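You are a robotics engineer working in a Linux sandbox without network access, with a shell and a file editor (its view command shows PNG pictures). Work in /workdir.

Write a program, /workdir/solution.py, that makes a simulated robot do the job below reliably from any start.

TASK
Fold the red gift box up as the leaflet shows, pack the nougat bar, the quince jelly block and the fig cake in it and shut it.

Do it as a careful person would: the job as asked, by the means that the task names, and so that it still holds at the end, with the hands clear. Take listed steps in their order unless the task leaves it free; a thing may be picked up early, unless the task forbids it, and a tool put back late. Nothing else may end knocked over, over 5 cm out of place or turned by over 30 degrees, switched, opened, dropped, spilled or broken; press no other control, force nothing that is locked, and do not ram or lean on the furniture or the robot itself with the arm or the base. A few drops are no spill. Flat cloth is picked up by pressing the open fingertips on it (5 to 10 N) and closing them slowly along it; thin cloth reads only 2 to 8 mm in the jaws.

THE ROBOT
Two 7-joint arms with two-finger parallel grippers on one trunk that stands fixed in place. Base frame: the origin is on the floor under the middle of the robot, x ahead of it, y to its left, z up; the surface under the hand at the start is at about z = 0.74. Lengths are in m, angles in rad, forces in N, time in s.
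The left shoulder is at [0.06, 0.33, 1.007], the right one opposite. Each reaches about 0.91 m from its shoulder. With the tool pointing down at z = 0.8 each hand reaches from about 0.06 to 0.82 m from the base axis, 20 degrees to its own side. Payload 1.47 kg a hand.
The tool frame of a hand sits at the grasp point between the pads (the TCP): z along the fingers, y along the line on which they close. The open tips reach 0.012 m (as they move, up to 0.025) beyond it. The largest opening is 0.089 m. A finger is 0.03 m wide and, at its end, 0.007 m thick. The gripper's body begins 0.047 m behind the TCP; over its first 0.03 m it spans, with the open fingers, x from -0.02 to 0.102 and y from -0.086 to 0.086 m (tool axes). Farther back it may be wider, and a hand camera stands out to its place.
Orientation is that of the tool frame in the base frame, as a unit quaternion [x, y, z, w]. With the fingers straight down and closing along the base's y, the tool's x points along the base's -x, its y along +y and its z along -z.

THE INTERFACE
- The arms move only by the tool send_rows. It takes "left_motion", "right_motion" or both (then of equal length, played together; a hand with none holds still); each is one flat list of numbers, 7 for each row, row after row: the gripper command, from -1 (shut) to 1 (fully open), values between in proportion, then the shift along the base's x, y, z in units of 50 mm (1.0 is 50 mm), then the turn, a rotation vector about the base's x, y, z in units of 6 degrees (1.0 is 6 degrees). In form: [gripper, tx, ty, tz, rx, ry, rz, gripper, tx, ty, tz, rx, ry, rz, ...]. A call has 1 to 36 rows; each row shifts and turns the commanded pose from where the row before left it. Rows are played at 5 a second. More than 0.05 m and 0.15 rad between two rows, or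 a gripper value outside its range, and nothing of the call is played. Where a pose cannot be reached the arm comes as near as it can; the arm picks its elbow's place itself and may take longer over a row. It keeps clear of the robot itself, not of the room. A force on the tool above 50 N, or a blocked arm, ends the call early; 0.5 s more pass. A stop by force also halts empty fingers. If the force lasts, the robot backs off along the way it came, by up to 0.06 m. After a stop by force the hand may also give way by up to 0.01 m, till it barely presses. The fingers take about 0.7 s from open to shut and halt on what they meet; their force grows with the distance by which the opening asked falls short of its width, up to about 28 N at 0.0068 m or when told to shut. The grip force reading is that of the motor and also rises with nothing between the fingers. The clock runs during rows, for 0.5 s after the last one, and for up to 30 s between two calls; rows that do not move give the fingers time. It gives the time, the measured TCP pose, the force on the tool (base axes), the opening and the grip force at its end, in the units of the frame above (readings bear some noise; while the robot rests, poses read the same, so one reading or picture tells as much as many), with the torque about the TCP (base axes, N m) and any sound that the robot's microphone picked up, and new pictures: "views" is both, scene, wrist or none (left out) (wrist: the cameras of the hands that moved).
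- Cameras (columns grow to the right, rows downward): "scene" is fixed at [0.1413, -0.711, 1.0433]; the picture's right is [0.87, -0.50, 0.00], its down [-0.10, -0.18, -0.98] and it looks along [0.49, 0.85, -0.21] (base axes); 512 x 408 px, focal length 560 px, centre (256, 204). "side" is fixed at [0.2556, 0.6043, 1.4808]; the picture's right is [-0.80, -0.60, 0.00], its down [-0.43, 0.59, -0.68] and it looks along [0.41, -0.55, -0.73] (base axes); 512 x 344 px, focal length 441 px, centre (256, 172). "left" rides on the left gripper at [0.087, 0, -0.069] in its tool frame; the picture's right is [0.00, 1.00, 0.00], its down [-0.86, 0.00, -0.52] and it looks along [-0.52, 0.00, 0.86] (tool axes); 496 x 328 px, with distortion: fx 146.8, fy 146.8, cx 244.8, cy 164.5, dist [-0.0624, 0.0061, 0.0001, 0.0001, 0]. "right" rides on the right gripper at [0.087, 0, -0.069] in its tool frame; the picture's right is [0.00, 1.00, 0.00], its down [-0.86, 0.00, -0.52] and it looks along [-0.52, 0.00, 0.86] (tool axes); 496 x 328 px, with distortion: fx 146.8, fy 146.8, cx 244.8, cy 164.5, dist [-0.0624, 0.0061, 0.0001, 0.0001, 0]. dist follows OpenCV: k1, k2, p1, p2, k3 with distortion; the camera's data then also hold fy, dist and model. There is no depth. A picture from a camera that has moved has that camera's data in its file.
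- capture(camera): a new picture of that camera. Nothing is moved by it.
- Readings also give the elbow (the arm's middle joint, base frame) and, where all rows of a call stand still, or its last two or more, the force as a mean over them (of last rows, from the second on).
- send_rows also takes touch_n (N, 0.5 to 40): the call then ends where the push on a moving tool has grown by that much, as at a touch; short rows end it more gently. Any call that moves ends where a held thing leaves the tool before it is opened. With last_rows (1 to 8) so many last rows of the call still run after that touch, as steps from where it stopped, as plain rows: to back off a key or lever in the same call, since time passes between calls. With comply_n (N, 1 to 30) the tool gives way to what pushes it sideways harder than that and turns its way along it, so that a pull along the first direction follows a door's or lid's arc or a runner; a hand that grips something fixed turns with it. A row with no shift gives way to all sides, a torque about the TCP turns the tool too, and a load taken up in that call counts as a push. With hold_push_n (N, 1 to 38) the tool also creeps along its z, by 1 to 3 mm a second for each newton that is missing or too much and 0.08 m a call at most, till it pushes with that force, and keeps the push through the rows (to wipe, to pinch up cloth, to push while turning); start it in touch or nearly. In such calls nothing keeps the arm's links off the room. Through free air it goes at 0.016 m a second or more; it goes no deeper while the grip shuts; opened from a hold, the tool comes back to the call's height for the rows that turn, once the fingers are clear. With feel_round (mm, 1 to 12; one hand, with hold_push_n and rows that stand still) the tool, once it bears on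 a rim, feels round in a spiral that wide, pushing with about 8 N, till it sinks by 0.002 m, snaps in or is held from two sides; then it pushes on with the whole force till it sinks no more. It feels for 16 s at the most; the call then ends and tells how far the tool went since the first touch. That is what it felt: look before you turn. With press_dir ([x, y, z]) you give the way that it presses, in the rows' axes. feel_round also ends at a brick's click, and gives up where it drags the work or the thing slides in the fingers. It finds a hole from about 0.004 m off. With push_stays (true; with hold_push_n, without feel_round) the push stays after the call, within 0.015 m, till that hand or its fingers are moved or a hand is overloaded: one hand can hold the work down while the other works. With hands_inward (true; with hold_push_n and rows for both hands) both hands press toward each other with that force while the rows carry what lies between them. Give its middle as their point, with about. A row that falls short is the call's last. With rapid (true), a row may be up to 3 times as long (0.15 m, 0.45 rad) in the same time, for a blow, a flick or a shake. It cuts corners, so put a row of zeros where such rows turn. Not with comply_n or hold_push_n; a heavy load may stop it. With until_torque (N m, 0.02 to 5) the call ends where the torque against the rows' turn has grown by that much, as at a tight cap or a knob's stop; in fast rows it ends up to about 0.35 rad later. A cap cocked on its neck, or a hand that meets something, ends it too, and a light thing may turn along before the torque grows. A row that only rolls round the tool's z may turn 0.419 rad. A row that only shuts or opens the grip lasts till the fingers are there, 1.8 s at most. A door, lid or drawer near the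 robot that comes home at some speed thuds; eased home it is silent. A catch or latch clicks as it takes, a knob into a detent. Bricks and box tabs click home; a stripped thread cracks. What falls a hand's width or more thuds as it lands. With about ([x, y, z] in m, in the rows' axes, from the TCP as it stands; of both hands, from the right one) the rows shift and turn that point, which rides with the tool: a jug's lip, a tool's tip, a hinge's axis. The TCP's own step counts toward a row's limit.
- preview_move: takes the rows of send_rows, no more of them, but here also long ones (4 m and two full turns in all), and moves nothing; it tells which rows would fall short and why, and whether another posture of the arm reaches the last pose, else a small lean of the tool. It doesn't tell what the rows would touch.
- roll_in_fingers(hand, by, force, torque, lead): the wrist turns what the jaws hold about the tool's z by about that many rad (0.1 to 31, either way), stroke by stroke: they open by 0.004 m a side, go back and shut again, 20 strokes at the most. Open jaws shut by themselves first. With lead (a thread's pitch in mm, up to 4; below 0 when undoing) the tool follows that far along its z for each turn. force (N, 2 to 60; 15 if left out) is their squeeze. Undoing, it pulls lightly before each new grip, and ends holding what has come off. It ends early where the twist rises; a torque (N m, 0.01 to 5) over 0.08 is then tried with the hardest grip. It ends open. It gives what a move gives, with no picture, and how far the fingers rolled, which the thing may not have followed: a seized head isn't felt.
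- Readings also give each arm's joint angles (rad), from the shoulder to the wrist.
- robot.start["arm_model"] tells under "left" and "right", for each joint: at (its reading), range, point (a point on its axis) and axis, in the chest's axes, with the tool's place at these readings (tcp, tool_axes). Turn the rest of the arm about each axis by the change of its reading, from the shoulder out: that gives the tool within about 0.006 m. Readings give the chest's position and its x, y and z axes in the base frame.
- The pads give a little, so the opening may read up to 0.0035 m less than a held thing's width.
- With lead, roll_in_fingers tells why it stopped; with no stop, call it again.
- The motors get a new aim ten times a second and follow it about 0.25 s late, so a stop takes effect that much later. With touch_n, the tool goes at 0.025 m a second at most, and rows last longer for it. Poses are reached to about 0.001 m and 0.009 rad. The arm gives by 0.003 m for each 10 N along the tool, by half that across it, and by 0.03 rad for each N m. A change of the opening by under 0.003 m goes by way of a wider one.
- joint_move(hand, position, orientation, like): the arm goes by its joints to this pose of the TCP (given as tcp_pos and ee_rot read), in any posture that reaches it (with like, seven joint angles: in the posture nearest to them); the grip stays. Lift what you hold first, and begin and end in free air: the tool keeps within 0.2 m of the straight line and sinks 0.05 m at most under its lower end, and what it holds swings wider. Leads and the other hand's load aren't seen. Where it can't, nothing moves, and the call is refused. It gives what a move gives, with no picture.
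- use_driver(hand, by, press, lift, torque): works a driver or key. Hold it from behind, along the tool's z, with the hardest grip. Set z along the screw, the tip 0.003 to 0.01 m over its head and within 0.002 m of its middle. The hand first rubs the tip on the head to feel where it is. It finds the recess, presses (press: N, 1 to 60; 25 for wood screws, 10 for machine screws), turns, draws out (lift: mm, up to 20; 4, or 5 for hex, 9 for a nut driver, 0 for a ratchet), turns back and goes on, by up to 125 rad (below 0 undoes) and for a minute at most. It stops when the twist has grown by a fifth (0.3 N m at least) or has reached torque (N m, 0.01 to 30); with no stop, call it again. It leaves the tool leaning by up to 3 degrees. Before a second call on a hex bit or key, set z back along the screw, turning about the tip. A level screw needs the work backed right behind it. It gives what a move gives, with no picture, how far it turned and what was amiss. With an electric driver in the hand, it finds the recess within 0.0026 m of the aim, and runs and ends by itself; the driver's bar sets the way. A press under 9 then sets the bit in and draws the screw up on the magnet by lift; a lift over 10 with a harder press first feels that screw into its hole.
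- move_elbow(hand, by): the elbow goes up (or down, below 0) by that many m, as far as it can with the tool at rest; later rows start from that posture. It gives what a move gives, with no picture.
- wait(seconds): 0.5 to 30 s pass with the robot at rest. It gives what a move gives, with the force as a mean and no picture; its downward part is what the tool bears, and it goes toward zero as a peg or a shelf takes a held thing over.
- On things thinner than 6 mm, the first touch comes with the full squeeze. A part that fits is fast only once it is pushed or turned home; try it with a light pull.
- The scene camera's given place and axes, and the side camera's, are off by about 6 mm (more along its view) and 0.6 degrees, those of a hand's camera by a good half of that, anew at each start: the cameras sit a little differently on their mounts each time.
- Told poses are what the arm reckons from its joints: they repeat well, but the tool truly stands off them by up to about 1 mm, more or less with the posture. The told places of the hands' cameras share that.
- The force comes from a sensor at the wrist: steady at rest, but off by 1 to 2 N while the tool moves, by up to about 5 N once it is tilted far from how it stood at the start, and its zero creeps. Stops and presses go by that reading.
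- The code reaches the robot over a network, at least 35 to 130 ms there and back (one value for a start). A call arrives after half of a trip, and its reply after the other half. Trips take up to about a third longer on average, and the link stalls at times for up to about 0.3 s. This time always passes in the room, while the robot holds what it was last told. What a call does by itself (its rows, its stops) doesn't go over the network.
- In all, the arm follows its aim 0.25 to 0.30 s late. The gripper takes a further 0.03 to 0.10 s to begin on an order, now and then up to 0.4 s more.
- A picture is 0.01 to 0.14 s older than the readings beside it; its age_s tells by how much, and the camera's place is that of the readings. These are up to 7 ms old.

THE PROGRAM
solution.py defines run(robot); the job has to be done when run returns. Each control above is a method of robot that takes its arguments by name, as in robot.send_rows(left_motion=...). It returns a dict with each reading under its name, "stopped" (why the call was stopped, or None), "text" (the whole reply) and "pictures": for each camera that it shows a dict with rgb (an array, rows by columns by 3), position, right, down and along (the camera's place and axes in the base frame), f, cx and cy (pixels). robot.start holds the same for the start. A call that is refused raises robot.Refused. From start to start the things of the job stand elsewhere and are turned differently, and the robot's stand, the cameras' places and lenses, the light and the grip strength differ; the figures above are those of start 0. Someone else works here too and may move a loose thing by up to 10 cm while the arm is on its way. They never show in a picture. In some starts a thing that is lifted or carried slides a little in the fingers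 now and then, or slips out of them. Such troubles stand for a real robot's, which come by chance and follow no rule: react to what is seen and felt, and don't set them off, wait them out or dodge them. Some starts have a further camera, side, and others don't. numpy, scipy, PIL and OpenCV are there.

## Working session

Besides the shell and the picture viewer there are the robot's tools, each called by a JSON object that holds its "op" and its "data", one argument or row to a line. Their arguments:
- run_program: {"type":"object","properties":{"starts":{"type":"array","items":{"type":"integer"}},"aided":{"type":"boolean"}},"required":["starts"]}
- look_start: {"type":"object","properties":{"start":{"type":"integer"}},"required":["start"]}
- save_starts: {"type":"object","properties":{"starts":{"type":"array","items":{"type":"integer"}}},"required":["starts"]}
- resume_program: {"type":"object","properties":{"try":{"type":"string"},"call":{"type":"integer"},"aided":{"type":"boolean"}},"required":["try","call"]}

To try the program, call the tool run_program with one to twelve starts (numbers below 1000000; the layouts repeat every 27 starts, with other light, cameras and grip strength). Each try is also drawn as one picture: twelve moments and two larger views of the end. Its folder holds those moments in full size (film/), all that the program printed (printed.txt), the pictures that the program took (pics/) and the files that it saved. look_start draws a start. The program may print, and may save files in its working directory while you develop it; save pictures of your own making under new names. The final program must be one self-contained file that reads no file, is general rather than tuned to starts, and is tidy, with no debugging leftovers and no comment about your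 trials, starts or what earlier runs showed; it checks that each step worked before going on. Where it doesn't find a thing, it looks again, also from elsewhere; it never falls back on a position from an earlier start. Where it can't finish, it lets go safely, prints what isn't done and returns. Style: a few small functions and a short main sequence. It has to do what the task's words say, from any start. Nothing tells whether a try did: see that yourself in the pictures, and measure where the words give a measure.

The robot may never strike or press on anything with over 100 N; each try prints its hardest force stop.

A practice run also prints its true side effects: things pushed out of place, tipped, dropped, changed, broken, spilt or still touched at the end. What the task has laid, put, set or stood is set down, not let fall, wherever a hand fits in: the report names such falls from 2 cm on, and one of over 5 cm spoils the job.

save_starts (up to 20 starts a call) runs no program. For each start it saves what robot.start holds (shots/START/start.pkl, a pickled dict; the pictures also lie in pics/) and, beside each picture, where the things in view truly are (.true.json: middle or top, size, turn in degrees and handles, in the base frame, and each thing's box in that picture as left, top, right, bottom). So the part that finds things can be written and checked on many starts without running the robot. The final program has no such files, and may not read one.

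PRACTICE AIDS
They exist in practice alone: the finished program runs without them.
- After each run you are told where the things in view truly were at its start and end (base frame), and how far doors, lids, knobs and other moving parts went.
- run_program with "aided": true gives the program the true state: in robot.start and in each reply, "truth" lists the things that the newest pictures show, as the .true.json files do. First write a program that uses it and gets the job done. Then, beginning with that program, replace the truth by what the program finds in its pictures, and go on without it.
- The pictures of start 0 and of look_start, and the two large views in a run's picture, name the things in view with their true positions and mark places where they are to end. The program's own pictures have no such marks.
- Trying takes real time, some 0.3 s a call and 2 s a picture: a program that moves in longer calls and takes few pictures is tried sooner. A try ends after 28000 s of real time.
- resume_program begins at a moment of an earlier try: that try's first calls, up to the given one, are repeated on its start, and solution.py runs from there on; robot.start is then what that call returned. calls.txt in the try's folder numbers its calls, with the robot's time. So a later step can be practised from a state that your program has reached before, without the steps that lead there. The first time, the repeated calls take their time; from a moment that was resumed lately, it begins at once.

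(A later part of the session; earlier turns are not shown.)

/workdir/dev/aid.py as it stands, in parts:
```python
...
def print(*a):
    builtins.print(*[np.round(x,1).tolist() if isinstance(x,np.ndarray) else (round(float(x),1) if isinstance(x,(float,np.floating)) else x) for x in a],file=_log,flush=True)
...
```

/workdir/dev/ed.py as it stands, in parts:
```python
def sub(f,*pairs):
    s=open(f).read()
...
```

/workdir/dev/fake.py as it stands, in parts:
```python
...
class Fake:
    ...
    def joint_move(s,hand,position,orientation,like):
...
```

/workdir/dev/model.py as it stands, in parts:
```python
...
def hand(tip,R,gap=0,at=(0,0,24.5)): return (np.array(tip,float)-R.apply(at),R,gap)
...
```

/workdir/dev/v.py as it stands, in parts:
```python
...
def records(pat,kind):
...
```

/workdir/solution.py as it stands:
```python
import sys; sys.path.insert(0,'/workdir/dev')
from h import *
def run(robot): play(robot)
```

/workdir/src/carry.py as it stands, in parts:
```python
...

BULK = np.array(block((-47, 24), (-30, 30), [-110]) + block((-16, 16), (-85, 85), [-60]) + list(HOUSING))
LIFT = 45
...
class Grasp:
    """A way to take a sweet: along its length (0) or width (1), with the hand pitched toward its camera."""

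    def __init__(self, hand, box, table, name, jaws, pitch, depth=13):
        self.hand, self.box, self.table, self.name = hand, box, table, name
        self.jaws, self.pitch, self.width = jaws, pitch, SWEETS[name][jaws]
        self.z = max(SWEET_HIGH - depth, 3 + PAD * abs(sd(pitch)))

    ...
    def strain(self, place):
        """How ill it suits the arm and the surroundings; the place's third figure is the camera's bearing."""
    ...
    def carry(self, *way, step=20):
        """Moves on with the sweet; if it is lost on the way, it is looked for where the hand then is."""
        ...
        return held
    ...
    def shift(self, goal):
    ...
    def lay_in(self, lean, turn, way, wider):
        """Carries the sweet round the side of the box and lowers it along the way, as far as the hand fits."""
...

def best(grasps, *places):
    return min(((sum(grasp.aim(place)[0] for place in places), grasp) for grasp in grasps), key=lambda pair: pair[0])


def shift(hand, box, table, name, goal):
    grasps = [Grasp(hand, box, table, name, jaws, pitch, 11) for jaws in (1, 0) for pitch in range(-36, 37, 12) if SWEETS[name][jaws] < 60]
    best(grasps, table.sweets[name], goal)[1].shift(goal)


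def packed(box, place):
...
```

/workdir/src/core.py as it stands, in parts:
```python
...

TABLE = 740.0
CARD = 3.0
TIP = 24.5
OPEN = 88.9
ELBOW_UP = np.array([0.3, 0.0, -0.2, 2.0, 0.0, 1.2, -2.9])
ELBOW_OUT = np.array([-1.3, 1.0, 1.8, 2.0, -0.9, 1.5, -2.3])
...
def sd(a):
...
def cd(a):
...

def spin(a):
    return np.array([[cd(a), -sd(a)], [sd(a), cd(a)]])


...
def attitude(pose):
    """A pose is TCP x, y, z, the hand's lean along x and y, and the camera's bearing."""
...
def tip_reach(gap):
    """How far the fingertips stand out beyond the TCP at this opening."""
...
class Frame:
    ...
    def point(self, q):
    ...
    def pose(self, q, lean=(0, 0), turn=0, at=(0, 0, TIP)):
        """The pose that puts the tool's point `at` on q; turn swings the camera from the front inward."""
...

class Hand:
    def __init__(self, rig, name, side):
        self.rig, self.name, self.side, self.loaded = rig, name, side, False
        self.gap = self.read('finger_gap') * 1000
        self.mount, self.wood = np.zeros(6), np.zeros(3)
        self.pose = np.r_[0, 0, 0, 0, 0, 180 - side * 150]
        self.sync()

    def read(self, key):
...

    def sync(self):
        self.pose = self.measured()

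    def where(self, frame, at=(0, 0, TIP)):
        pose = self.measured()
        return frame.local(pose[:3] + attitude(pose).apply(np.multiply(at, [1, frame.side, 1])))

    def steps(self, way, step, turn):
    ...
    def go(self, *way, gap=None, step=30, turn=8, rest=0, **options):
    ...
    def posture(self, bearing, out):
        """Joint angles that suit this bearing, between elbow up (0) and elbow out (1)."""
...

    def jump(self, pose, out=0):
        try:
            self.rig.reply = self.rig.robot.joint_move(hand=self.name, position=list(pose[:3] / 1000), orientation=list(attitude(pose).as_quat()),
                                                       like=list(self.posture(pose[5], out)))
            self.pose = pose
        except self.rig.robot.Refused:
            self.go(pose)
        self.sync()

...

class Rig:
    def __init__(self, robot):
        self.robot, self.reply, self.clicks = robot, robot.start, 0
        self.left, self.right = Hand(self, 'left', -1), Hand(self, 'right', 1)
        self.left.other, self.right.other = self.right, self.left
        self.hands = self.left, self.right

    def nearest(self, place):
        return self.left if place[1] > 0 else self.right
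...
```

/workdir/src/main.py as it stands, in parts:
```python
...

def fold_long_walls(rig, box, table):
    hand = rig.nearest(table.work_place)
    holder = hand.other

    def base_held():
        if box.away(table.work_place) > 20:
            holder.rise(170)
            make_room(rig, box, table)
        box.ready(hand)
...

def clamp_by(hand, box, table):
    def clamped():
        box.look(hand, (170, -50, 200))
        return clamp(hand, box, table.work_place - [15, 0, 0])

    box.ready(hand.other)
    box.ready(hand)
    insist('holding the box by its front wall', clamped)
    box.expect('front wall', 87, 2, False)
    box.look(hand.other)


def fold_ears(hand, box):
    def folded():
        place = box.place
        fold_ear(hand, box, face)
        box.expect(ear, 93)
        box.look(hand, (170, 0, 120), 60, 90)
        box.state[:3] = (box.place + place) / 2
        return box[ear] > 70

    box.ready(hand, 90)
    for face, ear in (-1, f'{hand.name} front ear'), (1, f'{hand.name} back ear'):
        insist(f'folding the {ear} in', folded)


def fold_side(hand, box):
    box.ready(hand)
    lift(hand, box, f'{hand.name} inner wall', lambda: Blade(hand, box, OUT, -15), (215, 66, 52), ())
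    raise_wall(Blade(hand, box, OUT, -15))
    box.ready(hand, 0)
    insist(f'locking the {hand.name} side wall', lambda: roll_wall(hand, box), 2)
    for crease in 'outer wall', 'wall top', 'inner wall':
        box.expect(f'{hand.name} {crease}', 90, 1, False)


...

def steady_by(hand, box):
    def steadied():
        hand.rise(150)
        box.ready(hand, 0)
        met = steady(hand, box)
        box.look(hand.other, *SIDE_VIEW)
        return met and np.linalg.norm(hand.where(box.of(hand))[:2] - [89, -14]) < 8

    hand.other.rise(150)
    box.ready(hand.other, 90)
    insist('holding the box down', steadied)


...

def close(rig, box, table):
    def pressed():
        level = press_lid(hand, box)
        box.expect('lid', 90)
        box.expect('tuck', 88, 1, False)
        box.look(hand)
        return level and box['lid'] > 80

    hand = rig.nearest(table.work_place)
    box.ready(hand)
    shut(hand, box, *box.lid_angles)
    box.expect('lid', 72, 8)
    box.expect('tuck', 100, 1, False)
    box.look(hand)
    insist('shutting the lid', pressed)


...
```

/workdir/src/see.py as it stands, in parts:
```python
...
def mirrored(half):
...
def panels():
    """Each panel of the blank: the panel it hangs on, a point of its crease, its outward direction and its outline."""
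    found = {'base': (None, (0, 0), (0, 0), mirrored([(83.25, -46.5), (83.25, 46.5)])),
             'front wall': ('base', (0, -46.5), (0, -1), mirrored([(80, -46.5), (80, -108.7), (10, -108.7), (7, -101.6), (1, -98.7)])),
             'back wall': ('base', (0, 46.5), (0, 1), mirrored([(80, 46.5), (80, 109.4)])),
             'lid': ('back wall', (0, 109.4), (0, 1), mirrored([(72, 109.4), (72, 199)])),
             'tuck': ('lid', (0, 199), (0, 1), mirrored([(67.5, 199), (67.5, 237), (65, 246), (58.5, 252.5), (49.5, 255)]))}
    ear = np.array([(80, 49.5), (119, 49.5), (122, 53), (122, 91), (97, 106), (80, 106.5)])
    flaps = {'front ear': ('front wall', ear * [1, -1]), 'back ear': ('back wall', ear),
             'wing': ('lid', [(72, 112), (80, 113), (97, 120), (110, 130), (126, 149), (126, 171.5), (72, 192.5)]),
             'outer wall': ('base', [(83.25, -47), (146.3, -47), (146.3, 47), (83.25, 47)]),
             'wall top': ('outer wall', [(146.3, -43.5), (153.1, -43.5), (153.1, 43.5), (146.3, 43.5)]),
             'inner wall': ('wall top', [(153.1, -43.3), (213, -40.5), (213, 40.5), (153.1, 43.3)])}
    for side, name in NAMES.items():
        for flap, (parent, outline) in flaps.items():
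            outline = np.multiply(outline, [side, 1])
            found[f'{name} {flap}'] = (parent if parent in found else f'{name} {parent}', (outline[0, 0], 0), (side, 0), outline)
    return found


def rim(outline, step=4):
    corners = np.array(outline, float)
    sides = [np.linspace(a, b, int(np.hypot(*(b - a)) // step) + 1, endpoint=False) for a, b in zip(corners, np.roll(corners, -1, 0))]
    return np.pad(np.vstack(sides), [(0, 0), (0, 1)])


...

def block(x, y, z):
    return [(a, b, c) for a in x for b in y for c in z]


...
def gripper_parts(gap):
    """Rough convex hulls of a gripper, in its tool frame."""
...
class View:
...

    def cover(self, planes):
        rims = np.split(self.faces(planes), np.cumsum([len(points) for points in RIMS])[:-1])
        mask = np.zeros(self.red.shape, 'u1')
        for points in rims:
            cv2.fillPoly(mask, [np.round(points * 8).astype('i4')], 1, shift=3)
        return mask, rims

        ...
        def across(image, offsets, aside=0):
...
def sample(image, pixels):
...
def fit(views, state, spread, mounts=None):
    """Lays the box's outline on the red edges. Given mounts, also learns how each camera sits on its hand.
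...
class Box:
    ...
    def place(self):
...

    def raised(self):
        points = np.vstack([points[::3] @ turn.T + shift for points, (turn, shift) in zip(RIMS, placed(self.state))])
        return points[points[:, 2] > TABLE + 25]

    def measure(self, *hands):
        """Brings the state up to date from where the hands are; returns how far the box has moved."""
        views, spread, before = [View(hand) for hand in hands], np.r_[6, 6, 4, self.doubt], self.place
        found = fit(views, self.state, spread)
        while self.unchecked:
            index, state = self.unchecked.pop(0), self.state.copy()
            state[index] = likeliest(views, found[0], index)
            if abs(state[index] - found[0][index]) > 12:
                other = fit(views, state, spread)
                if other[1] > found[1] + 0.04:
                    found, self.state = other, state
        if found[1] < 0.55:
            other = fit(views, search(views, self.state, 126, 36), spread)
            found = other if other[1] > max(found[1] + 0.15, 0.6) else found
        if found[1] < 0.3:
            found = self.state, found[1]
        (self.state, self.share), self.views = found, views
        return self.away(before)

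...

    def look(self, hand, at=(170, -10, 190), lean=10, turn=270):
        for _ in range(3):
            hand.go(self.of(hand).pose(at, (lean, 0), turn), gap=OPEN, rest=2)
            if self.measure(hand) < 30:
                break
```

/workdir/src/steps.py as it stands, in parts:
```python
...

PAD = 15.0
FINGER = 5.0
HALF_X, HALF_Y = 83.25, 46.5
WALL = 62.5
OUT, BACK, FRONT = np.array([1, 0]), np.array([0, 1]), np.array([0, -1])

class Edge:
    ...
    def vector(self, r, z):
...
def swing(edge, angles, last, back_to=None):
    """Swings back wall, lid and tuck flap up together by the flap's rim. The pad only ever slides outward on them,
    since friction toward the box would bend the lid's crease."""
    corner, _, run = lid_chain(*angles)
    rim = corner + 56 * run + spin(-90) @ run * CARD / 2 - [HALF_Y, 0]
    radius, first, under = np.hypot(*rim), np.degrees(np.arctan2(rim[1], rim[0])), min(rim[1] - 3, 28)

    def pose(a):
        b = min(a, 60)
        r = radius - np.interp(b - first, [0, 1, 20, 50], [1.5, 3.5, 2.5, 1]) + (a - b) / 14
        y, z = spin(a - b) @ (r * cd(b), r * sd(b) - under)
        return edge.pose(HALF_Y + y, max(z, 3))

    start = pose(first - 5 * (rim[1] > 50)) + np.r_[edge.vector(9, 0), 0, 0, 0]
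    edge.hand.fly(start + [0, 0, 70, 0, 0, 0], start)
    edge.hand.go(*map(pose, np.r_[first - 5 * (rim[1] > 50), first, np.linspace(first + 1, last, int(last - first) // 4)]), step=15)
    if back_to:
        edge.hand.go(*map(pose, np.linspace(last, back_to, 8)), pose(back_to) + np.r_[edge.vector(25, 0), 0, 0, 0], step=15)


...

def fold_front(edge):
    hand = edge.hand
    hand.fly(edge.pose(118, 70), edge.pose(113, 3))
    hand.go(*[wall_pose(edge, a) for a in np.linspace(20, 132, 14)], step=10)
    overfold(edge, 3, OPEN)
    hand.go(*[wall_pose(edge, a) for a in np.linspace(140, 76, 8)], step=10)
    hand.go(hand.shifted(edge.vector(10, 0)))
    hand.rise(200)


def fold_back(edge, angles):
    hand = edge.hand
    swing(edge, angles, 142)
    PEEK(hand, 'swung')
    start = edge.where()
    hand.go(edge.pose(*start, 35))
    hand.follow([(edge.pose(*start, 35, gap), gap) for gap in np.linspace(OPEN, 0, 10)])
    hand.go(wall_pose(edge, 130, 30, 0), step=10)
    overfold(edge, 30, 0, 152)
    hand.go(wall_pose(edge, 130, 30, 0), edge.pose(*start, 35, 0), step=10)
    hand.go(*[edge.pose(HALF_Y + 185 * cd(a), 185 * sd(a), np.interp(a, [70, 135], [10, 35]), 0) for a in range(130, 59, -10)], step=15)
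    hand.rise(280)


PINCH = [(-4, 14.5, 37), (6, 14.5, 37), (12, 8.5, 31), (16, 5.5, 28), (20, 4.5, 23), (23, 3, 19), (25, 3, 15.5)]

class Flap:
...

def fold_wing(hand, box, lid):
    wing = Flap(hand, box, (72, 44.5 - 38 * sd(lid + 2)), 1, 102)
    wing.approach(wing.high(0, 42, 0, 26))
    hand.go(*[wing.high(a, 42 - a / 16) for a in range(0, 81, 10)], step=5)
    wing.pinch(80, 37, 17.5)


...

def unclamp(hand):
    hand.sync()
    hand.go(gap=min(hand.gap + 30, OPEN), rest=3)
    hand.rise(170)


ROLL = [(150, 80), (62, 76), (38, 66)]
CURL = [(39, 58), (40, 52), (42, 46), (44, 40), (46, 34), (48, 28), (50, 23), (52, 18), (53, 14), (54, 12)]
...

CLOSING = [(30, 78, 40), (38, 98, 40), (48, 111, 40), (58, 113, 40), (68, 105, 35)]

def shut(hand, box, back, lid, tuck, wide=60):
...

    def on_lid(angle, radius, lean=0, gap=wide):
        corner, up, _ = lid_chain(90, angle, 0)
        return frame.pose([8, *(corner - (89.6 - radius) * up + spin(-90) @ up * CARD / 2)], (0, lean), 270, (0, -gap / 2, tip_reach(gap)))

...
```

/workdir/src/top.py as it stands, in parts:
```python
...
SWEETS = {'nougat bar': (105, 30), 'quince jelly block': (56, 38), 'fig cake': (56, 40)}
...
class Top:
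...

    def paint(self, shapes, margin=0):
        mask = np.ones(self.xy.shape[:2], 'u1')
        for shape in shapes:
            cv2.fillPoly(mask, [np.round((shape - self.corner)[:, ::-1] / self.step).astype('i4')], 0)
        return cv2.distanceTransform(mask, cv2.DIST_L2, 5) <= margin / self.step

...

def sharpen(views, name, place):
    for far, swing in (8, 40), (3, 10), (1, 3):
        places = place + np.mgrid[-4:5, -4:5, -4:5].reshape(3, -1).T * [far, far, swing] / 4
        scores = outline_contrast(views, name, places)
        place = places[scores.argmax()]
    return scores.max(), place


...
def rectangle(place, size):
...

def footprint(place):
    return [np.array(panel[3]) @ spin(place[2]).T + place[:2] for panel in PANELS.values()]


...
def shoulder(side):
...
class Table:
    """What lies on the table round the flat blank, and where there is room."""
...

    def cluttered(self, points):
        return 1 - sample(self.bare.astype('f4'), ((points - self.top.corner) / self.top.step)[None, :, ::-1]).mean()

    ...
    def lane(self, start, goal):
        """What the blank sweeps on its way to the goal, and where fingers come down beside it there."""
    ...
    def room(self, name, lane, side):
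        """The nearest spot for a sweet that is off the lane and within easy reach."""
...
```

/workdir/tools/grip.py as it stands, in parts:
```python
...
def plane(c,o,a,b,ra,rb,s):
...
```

```bash
cd /workdir; cat > dev/build.py <<'E'
# makes the self-contained program from src
import re,ast,sys
HEAD='''"""Folds the red gift box from its flat blank, packs the three sweets in it and shuts it.

Lengths are in mm, angles in degrees and forces in N. In the box's own frame x runs along its length, y from the front
wall to the lid and z up from the table. Place and creases of the box are tracked by laying a model of the blank on the
red outline in the pictures of the hand cameras.
"""
import re

import cv2
import numpy as np
from scipy.spatial.transform import Rotation as Rot
'''
TITLES={'core':'Moving the hands','see':'Seeing the box','top':'Seeing the sweets and the table','steps':'Single folds','carry':'Carrying and sliding','main':'The job'}
out=HEAD
for m,title in TITLES.items():
    s=open(f'/workdir/src/{m}.py').read()
    s=s.replace('(self.state, self.share), self.views = found, views','self.state = found[0]')
    s='\n'.join(l for l in s.split('\n') if not re.match(r'(import |from \w|LOG = )|\s*(LOG|PEEK|TAB)\(|\s*top.found =',l)).strip('\n')
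    s=re.sub(r'\n{4,}','\n\n\n',s)
    out+=f'\n\n# {title}\n\n{s}\n'
open(sys.argv[1],'w').write(out)
t=ast.parse(out)
used=[n.id for n in ast.walk(t) if isinstance(n,ast.Name) and isinstance(n.ctx,ast.Load)]+[n.attr for n in ast.walk(t) if isinstance(n,ast.Attribute) and isinstance(n.ctx,ast.Load)]
defs=[n.name for n in ast.walk(t) if isinstance(n,(ast.FunctionDef,ast.ClassDef))]+[n.id for n in ast.walk(t) if isinstance(n,ast.Name) and isinstance(n.ctx,ast.Store)]+[n.attr for n in ast.walk(t) if isinstance(n,ast.Attribute) and isinstance(n.ctx,ast.Store)]
print('unused',sorted({d for d in defs if d not in used and d[0]!='_'}))
top=[n.name for n in t.body if isinstance(n,(ast.FunctionDef,ast.ClassDef))]+[x.id for n in t.body if isinstance(n,ast.Assign) for x in ast.walk(n) if isinstance(x,ast.Name) and isinstance(x.ctx,ast.Store)]
print('twice',{n for n in top if top.count(n)>1})
print('no doc',[f.name for n in t.body for f in [n]+(n.body if isinstance(n,ast.ClassDef) else []) if isinstance(f,(ast.FunctionDef,ast.ClassDef)) and not ast.get_docstring(f) and f.name[0]!='_'])
print(len(out.split('\n')),'lines; long',[i+1 for i,l in enumerate(out.split('\n')) if len(l)>130])
E
python3 dev/build.py /tmp/sol.py; awk 'length>130{print NR": "$0}' /tmp/sol.py
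```

```text
unused []
twice set()
no doc ['sd', 'cd', 'spin', 'wrap', 'rows_needed', 'of', 'point', 'local', 'Hand', 'read', 'measured', 'sync', 'where', 'steps', 'rows', 'go', 'jump', 'shifted', 'rise', 'Rig', 'nearest', 'send', 'wait', 'mirrored', 'rim', 'block', 'pixels', 'cover', 'sample', 'place', 'lid_angles', 'away', 'of', 'raised', 'look', 'paint', 'sharpen', 'rectangle', 'footprint', 'shoulder', 'shapes', 'rims', 'cluttered', 'at', 'where', 'vector', 'pose', 'at', 'fold_front', 'fold_back', 'behind', 'astride', 'approach', 'fold_wing', 'unclamp', 'pose', 'let_go', 'shift', 'best', 'shift', 'packed', 'fold_long_walls', 'clamp_by', 'fold_ears', 'fold_side', 'pack_sweets', 'steady_by', 'close', 'run']
1497 lines; long [182, 255, 274, 313, 315, 377, 378, 402, 460, 542, 617, 699, 815, 853, 1042, 1111, 1117, 1194, 1206, 1208, 1217, 1220, 1229, 1267]
182:             self.rig.reply = self.rig.robot.joint_move(hand=self.name, position=list(pose[:3] / 1000), orientation=list(attitude(pose).as_quat()),
255:              'front wall': ('base', (0, -46.5), (0, -1), mirrored([(80, -46.5), (80, -108.7), (10, -108.7), (7, -101.6), (1, -98.7)])),
274:     sides = [np.linspace(a, b, int(np.hypot(*(b - a)) // step) + 1, endpoint=False) for a, b in zip(corners, np.roll(corners, -1, 0))]
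313:     parts = [block((-16, 16), (s * gap / 2, s * (gap / 2 + 9)), [tip_reach(gap)]) + block((-16, 16), (s * gap / 2, s * (gap / 2 + 14)), [-18])
315:     parts += [block((-16, 16), (0, s * (gap / 2 + 17)), [-20]) + block((-16, 16), (0, s * (gap / 3 + 60)), (-45, -70)) for s in (1, -1)]
377:         score = (fall * fits * np.exp(-t * t / reach ** 2))[:, 1:-1] * ((fall[:, 1:-1] >= fall[:, :-2]) & (fall[:, 1:-1] > fall[:, 2:]))
378:         due = (across(mask, [2, 3.5, 5]).max(1) == 0) & (across(mask, [-1.5, -3]).min(1) > 0) & (across(self.clear, [-3, 3]).min(1) > 0)
402:         return np.concatenate([((view.faces(planes)[index] - seen) * out).sum(1) + p[n] for view, (index, out, seen, _) in zip(views, matches)])
460:         self.state, share = fit(views, self.state, np.r_[10, 10, 5, self.doubt / 30], {hand.name: hand.mount for hand in rig.hands})
542:             layers.append(np.ma.array(np.log(sample(view.rgb, pixels) + 8) - view.wood, mask=np.dstack([sample(view.clear, pixels) == 0] * 3)))
617:     tone, covered, places = (np.moveaxis(a, axis, 0) for a in (top.log @ [1, 2, -1], top.paint(footprint(blank), 10), top.xy[..., axis]))
699:         near = np.linalg.norm(top.xy - place[:2], axis=2) + 3 * np.maximum(np.linalg.norm(top.xy - shoulder(side), axis=2) - 620, 0)
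815:     edge.hand.go(*map(pose, np.r_[first - 5 * (rim[1] > 50), first, np.linspace(first + 1, last, int(last - first) // 4)]), step=15)
853:     hand.go(*[edge.pose(HALF_Y + 185 * cd(a), 185 * sd(a), np.interp(a, [70, 135], [10, 35]), 0) for a in range(130, 59, -10)], step=15)
1042:         return frame.pose([8, *(corner - (89.6 - radius) * up + spin(-90) @ up * CARD / 2)], (0, lean), 270, (0, -gap / 2, tip_reach(gap)))
1111:         return (max(stretch(self.hand, pose) - 670, 0) + 2 * max(15 - turn, turn - 320, 0) + abs(self.pitch) / 3 + 3 * max(35 - box, 0)
1117:         return min(((self.strain(p), p) for p in (np.r_[place[:2], first + 180 * k] for k in range(-2, 4))), key=lambda pair: pair[0])
1194:     grasps = [Grasp(hand, box, table, name, jaws, pitch, 11) for jaws in (1, 0) for pitch in range(-36, 37, 12) if SWEETS[name][jaws] < 60]
1206:         return best(grasps, place)[0] + 1000 * table.cluttered(rim(rectangle(place, np.add(SWEETS[name], 30)))[:, :2]) + 10 * max(60 - others, 0)
1208:     return min((np.r_[frame.point([x, y, 0])[:2], yaw] for x in (200, 240) for y in range(-20, 200, 50) for yaw in range(0, 180, 30)), key=cost)
1217:     grasps = [Grasp(hand, box, table, name, 1, pitch, 8) for pitch in (-12, 0, 12, 20)] if bar else [Grasp(hand, box, table, name, 0, 16)]
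1220:     small = [box.of(hand).local([*other[:2], 0])[0] for key, other in table.sweets.items() if SWEETS[key][0] < 60 and packed(box, other)]
1229:         grasp.lay_in((-12 * np.sign(x), -16), 0, [(x, -10, 100), (x * 0.8, -5, 60), (x * 0.9, 23, 38), (x, 23, 30), (x, 23, 21 if small else 13)], 6)
1267:         felt = [hand.where(ROOM)[2] - 1 - FINGER * sd(abs(pose[3])) if hand.touch(pose) else 0.9 for hand, pose in zip(rig.hands, cage(box.place, 8, -3))]
```

```bash
cd /workdir; cp -r src dev/bak/src061pre; python3 - <<'E'
import sys,re; sys.path.insert(0,'dev')
from ed import *
def doc(f,*pairs):
    s=open(f'src/{f}.py').read()
    for head,text in pairs:
        m=list(re.finditer(r'^( *)'+re.escape(head)+r'.*:\n',s,re.M)); assert len(m)==1,(f,head,len(m)); m=m[0]
        s=s[:m.end()]+m[1]+'    """'+text+'"""\n'+('\n' if head.startswith('class') else '')+s[m.end():]
    open(f'src/{f}.py','w').write(s)
doc('core',('def sd(','Sine of an angle in degrees.'),('def cd(','Cosine of an angle in degrees.'),('def spin(','The matrix of a turn in the plane.'),
 ('class Hand','One arm; pose and gap are what it was last told.'),('def sync(','Takes the measured pose as the commanded one, as the robot does after a stop.'),
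 ('def where(',"Where the tool's point `at` is in the frame."),('def go(','Moves through the poses, then stands for `rest` rows; False if the robot stopped on the way.'),
 ('def jump(','Goes to the pose by the joints.'),('class Rig','The robot, its last reply and the clicks that it has heard.'))
doc('see',('def rim(','Points along a closed outline.'),('def block(','The corners of a cuboid.'),('def cover(',"The box's mask in the picture, and the pixels of each panel's rim."),
 ('def raised(','Points of the box that stand clear of the table.'),('def look(','Measures the box from a viewpoint in its own frame, and follows it if it has moved far.'))
doc('top',('def paint(','The mask of the shapes, grown by the margin.'),('def sharpen(','The best outlined place near this one, with its contrast.'),
 ('def footprint(',"The flat blank's panels at this place."),('def cluttered(','The share of the points that are not over bare table.'))
doc('steps',('def fold_front(','Pushes the pried-up front wall upright and sets its crease.'),('def fold_back(','Swings the back wall over, sets its crease, and lets it rise again with the lid resting on the fingers.'),
 ('def fold_wing(','Folds a wing of the standing lid forward.'),('def unclamp(','Lets go and takes the hand up.'))
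doc('carry',('def best(','The grasp with the least strain at the places, with that strain.'),('def shift(hand','Sets a sweet down at another place on the table.'))
doc('main',('def fold_long_walls(','One hand pins the card while the other lifts and folds the front wall and the back wall.'),
 ('def clamp_by(','Has this hand hold the box by its front wall, for the other one to work on it.'),('def fold_ears(',"Folds in both ears on this hand's side."),
 ('def fold_side(',"Raises the side wall on this hand's side and locks it over the ears."),('def steady_by(','Has this hand hold the box down by a side wall, and the other one check that.'),
 ('def close(','Tucks the flap in behind the front wall and presses the lid home.'))
sub('src/core.py',('''        try:
            self.rig.reply = self.rig.robot.joint_move(hand=self.name, position=list(pose[:3] / 1000), orientation=list(attitude(pose).as_quat()),
                                                       like=list(self.posture(pose[5], out)))''','''        goal = dict(position=list(pose[:3] / 1000), orientation=list(attitude(pose).as_quat()))
        try:
            self.rig.reply = self.rig.robot.joint_move(hand=self.name, like=list(self.posture(pose[5], out)), **goal)'''),
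 ("TABLE = 740.0\nCARD = 3.0\nTIP = 24.5\nOPEN = 88.9\n","TABLE = 740.0  # height of the table's top\nCARD = 3.0  # thickness of the card\nTIP = 24.5  # from the TCP to the ends of the shut fingers\nOPEN = 88.9  # widest opening\n"))
sub('src/see.py',('''    found = {'base': (None,''','''    notched = [(80, -46.5), (80, -108.7), (10, -108.7), (7, -101.6), (1, -98.7)]
    found = {'base': (None,'''),("mirrored([(80, -46.5), (80, -108.7), (10, -108.7), (7, -101.6), (1, -98.7)])","mirrored(notched)"),
 ("endpoint=False) for a, b in zip","endpoint=False)\n             for a, b in zip"),
 ('''    parts = [block((-16, 16), (s * gap / 2, s * (gap / 2 + 9)), [tip_reach(gap)]) + block((-16, 16), (s * gap / 2, s * (gap / 2 + 14)), [-18])
             for s in (1, -1)]
    parts += [block((-16, 16), (0, s * (gap / 2 + 17)), [-20]) + block((-16, 16), (0, s * (gap / 3 + 60)), (-45, -70)) for s in (1, -1)]
    parts += [block((-24, 24), (-55, 55), [-47]) + block((-47, 40), (-50, 50), (-100, -330))]
''','''    x, half = (-16, 16), gap / 2
    parts = [block((-24, 24), (-55, 55), [-47]) + block((-47, 40), (-50, 50), (-100, -330))]
    for s in 1, -1:
        parts += [block(x, (s * half, s * (half + 9)), [tip_reach(gap)]) + block(x, (s * half, s * (half + 14)), [-18]),
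                  block(x, (0, s * (half + 17)), [-20]) + block(x, (0, s * (gap / 3 + 60)), (-45, -70))]
'''),
 ('''        score = (fall * fits * np.exp(-t * t / reach ** 2))[:, 1:-1] * ((fall[:, 1:-1] >= fall[:, :-2]) & (fall[:, 1:-1] > fall[:, 2:]))
        due = (across(mask, [2, 3.5, 5]).max(1) == 0) & (across(mask, [-1.5, -3]).min(1) > 0) & (across(self.clear, [-3, 3]).min(1) > 0)
''','''        peaks = (fall[:, 1:-1] >= fall[:, :-2]) & (fall[:, 1:-1] > fall[:, 2:])
        score = (fall * fits * np.exp(-t * t / reach ** 2))[:, 1:-1] * peaks
        due = (across(mask, [2, 3.5, 5]).max(1) == 0) & (across(mask, [-1.5, -3]).min(1) > 0)
        due &= across(self.clear, [-3, 3]).min(1) > 0
'''),
 (".sum(1) + p[n] for view,",".sum(1) + p[n]\n                               for view,"),
 ('''        self.state, share = fit(views, self.state, np.r_[10, 10, 5, self.doubt / 30], {hand.name: hand.mount for hand in rig.hands})''',
  '''        mounts = {hand.name: hand.mount for hand in rig.hands}
        self.state, share = fit(views, self.state, np.r_[10, 10, 5, self.doubt / 30], mounts)'''))
sub('src/top.py',('''            layers.append(np.ma.array(np.log(sample(view.rgb, pixels) + 8) - view.wood, mask=np.dstack([sample(view.clear, pixels) == 0] * 3)))''',
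 '''            hidden = np.dstack([sample(view.clear, pixels) == 0] * 3)
            layers.append(np.ma.array(np.log(sample(view.rgb, pixels) + 8) - view.wood, mask=hidden))'''),
 ('''    tone, covered, places = (np.moveaxis(a, axis, 0) for a in (top.log @ [1, 2, -1], top.paint(footprint(blank), 10), top.xy[..., axis]))''',
 '''    images = top.log @ [1, 2, -1], top.paint(footprint(blank), 10), top.xy[..., axis]
    tone, covered, places = (np.moveaxis(image, axis, 0) for image in images)'''),
 ('''        near = np.linalg.norm(top.xy - place[:2], axis=2) + 3 * np.maximum(np.linalg.norm(top.xy - shoulder(side), axis=2) - 620, 0)
        near[np.linalg.norm(top.xy - shoulder(side), axis=2) > 690] = np.inf
''','''        reach = np.linalg.norm(top.xy - shoulder(side), axis=2)
        near = np.linalg.norm(top.xy - place[:2], axis=2) + 3 * np.maximum(reach - 620, 0)
        near[reach > 690] = np.inf
'''))
sub('src/steps.py',('''    start = pose(first - 5 * (rim[1] > 50)) + np.r_[edge.vector(9, 0), 0, 0, 0]
''','''    way = np.r_[first - 5 * (rim[1] > 50), first, np.linspace(first + 1, last, int(last - first) // 4)]
    start = pose(way[0]) + np.r_[edge.vector(9, 0), 0, 0, 0]
'''),("np.r_[first - 5 * (rim[1] > 50), first, np.linspace(first + 1, last, int(last - first) // 4)]), step=15)","way), step=15)"),
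 ("[10, 35]), 0) for a in range(130","[10, 35]), 0)\n              for a in range(130"),
 ('''        return frame.pose([8, *(corner - (89.6 - radius) * up + spin(-90) @ up * CARD / 2)], (0, lean), 270, (0, -gap / 2, tip_reach(gap)))''',
  '''        spot = corner - (89.6 - radius) * up + spin(-90) @ up * CARD / 2
        return frame.pose([8, *spot], (0, 0), 270, (0, -wide / 2, tip_reach(wide)))'''),("def on_lid(angle, radius, lean=0, gap=wide):","def on_lid(angle, radius):"),
 ("PAD = 15.0\nFINGER = 5.0\nHALF_X, HALF_Y = 83.25, 46.5\nWALL = 62.5\n","PAD = 15.0  # half a finger's width\nFINGER = 5.0  # thickness of a fingertip\nHALF_X, HALF_Y = 83.25, 46.5  # from the box's middle to the creases of its base\nWALL = 62.5  # height of the long walls\n"),
 ("PINCH = [","# Depth of the outer finger on the panel, its distance from it, and the opening.\nPINCH = ["),
 ("ROLL = [","# Way of the inner fingertip, as x and z, over the side wall and down inside it.\nROLL = ["),
 ("CLOSING = [","# Angles of lid and tuck flap, and how far down the flap the finger bears.\nCLOSING = ["))
sub('src/carry.py',(" + abs(self.pitch) / 3 + 3 * max(35 - box, 0)\n                + 3"," + abs(self.pitch) / 3\n                + 3 * max(35 - box, 0) + 3"),
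 ('''        return min(((self.strain(p), p) for p in (np.r_[place[:2], first + 180 * k] for k in range(-2, 4))), key=lambda pair: pair[0])''',
  '''        aims = [np.r_[place[:2], first + 180 * k] for k in range(-2, 4)]
        return min(((self.strain(aim), aim) for aim in aims), key=lambda pair: pair[0])'''),
 ("pitch, 11) for jaws in (1, 0) for pitch in range(-36, 37, 12) if SWEETS[name][jaws] < 60]","pitch, 11)\n              for jaws in (1, 0) if SWEETS[name][jaws] < 60 for pitch in range(-36, 37, 12)]"),
 ('''        return best(grasps, place)[0] + 1000 * table.cluttered(rim(rectangle(place, np.add(SWEETS[name], 30)))[:, :2]) + 10 * max(60 - others, 0)''',
  '''        clutter = table.cluttered(rim(rectangle(place, np.add(SWEETS[name], 30)))[:, :2])
        return best(grasps, place)[0] + 1000 * clutter + 10 * max(60 - others, 0)'''),
 ('''    return min((np.r_[frame.point([x, y, 0])[:2], yaw] for x in (200, 240) for y in range(-20, 200, 50) for yaw in range(0, 180, 30)), key=cost)''',
  '''    spots = [frame.point([x, y, 0])[:2] for x in (200, 240) for y in range(-20, 200, 50)]
    return min((np.r_[spot, yaw] for spot in spots for yaw in range(0, 180, 30)), key=cost)'''),
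 ('''    grasps = [Grasp(hand, box, table, name, 1, pitch, 8) for pitch in (-12, 0, 12, 20)] if bar else [Grasp(hand, box, table, name, 0, 16)]''',
  '''    holds = [(1, pitch, 8) for pitch in (-12, 0, 12, 20)] if bar else [(0, 16, 13)]
    grasps = [Grasp(hand, box, table, name, *how) for how in holds]'''),("jaws, pitch, depth=13)","jaws, pitch, depth)"),
 ("for key, other in table.sweets.items() if SWEETS[key][0] < 60 and packed(box, other)]","for key, other in table.sweets.items()\n             if SWEETS[key][0] < 60 and packed(box, other)]"),
 ('''        grasp.lay_in((-12 * np.sign(x), -16), 0, [(x, -10, 100), (x * 0.8, -5, 60), (x * 0.9, 23, 38), (x, 23, 30), (x, 23, 21 if small else 13)], 6)''',
  '''        way = [(x, -10, 100), (x * 0.8, -5, 60), (x * 0.9, 23, 38), (x, 23, 30), (x, 23, 21 if small else 13)]
        grasp.lay_in((-12 * np.sign(x), -16), 0, way, 6)'''),
 ("else 0.9 for hand, pose in","else 0.9\n                for hand, pose in"),
 ("BULK = np","# Corners of the wide parts of a hand, in its tool frame, and the height at which sweets are carried.\nBULK = np"))
E
python3 dev/build.py /tmp/sol.py | cut -c1-300; python3 dev/fake.py 1 3 5 7 > /tmp/a.txt; SRC=/workdir/dev/bak/src061pre python3 dev/fake.py 1 3 5 7 > /tmp/b.txt; diff /tmp/a.txt /tmp/b.txt && cat /tmp/a.txt | cut -c1-200 | head -20
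```

```text
unused []
twice set()
no doc ['wrap', 'rows_needed', 'of', 'point', 'local', 'read', 'measured', 'steps', 'rows', 'shifted', 'rise', 'nearest', 'send', 'wait', 'mirrored', 'pixels', 'sample', 'place', 'lid_angles', 'away', 'of', 'rectangle', 'shoulder', 'shapes', 'rims', 'at', 'where', 'vector', 'pose', 'at', 'behind', '
1554 lines; long []
Not done yet: sliding the box into reach.
1 [476  35 149] 1031 443 {'back_raised': 708, 'fold_back': 707} 353 nr0 qr5 fl7
3 [597 -48 -81] 970 409 {'pry': 701, 'back_raised': 709, 'fold_back': 709} 402 nr0 qr5 fl25
5 [457 -36 -57] 1018 434 {'back_raised': 708, 'fold_back': 707} 353 nr1 qr5 fl5
7 [448  30 -84] 966 408 {'back_raised': 708, 'fold_back': 707} 353 nr0 qr5 fl5
```

```bash
cd /workdir; cat >> dev/build.py <<'E'
import dis,builtins,types
g={}; code=compile(out,'sol','exec'); exec(code,g)
def walk(c):
    for i in dis.get_instructions(c):
        if i.opname=='LOAD_GLOBAL' and i.argval not in g and not hasattr(builtins,i.argval): print('UNDEFINED',i.argval,c.co_name)
    for k in c.co_consts:
        if isinstance(k,types.CodeType): walk(k)
walk(code)
E
sed -i "s/^print('no doc'/if 0: print('no doc'/" dev/build.py; python3 dev/build.py /tmp/sol.py; cat dev/v.py | head -30
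```

```text
unused []
twice set()
1554 lines; long []
import sys,glob,time,pickle; sys.path.insert(0,'/workdir/src')
from main import *
def fat(v):
    v.rgb=v.rgb.astype('f4'); v.chroma=v.rgb@np.float32([1,-2,1]); v.red=cv2.blur(v.chroma,(2,2))/(cv2.blur(v.rgb.sum(2),(2,2))+30); return v
def records(pat,kind):
    for d in sorted(glob.glob(f'/workdir/runs/{pat}*/views.pkl')):
        with open(d,'rb') as f:
            while True:
                try: r=pickle.load(f)
                except EOFError: break
                if r[0]==kind: yield (d.split('/')[-2],r[1],[fat(v) for v in r[2]],*r[3:])
def draw(v,state,sc=1.5):
    im=cv2.resize(v.rgb[...,::-1].astype('u1'),None,fx=sc,fy=sc,interpolation=cv2.INTER_CUBIC)
    m=cv2.resize(v.clear,None,fx=sc,fy=sc,interpolation=0); im[m==0]=im[m==0]//2+np.uint8([100,0,0])
    if state is None: return im
    pl=placed(state)
    for p in v.faces(pl): cv2.circle(im,tuple(np.round((p+.5)*sc-.5).astype(int).tolist()),0,(255,255,0),-1)
    for p in v.edges(pl,3)[2]: cv2.circle(im,tuple(np.round((p+.5)*sc-.5).astype(int).tolist()),1,(0,255,0),-1)
    return im
def tile(ims,c,name='a'):
    ims=list(ims); ims+=[ims[0]*0]*(-len(ims)%c); cv2.imwrite(f'/workdir/view/{name}.png',np.vstack([np.hstack(ims[i:i+c]) for i in range(0,len(ims),c)]))
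```

```bash
cd /workdir/dev; cat > stest.py <<'E'
from v import *
import types,importlib.util
sp=importlib.util.spec_from_file_location('sol','/tmp/sol.py'); S=importlib.util.module_from_spec(sp); sp.loader.exec_module(S)
for run,n,views,T in records(sys.argv[1],'survey'):
    hands=[types.SimpleNamespace(name=k,mount=np.zeros(6),wood=np.zeros(3)) for k in ('left','right')]
    for v in views: h=hands[v.name=='right']; v.mount,v.wood=h.mount,h.wood; v.__class__=S.View
    b=S.Box(types.SimpleNamespace(hands=hands),views); t=S.Table(views,b.place)
    print(run,np.round(b.place-T['red gift box'],1),[np.round(t.sweets[k]-T[k]) for k in SWEETS],t.work_place,t.room('fig cake',t.lane(b.place,t.work_place),-1))
print(len(S.gripper_parts(30)))
E
python3 stest.py 060; cd ..; cp /tmp/sol.py solution.py; cp solution.py dev/bak/sol061.py; cp -r src dev/bak/src061
```

```text
060_start112 [-0.5  0.1  0.5] [array([ 1., -1., -0.]), array([1., 0., 1.]), array([-2.,  1., -0.])] [470.  70. -90.] [538 358  90]
060_start118 [ 0.4  0.9 -0.1] [array([ -0.,   4., 180.]), array([-0.,  0., -1.]), array([  2.,   1., 182.])] [470.  70. -90.] [662 324   0]
060_start119 [ 1.  -1.   0.1] [array([-1., -0.,  0.]), array([ 3., -0.,  4.]), array([ 2.,  0., -1.])] [472. -70. -90.] [674 250   0]
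060_start121 [-0.2 -0.  -0.4] [array([ -1.,   1., 180.]), array([-0., -2.,  6.]), array([  0.,   0., 180.])] [472. -70. -90.] [588 150   0]
5
```

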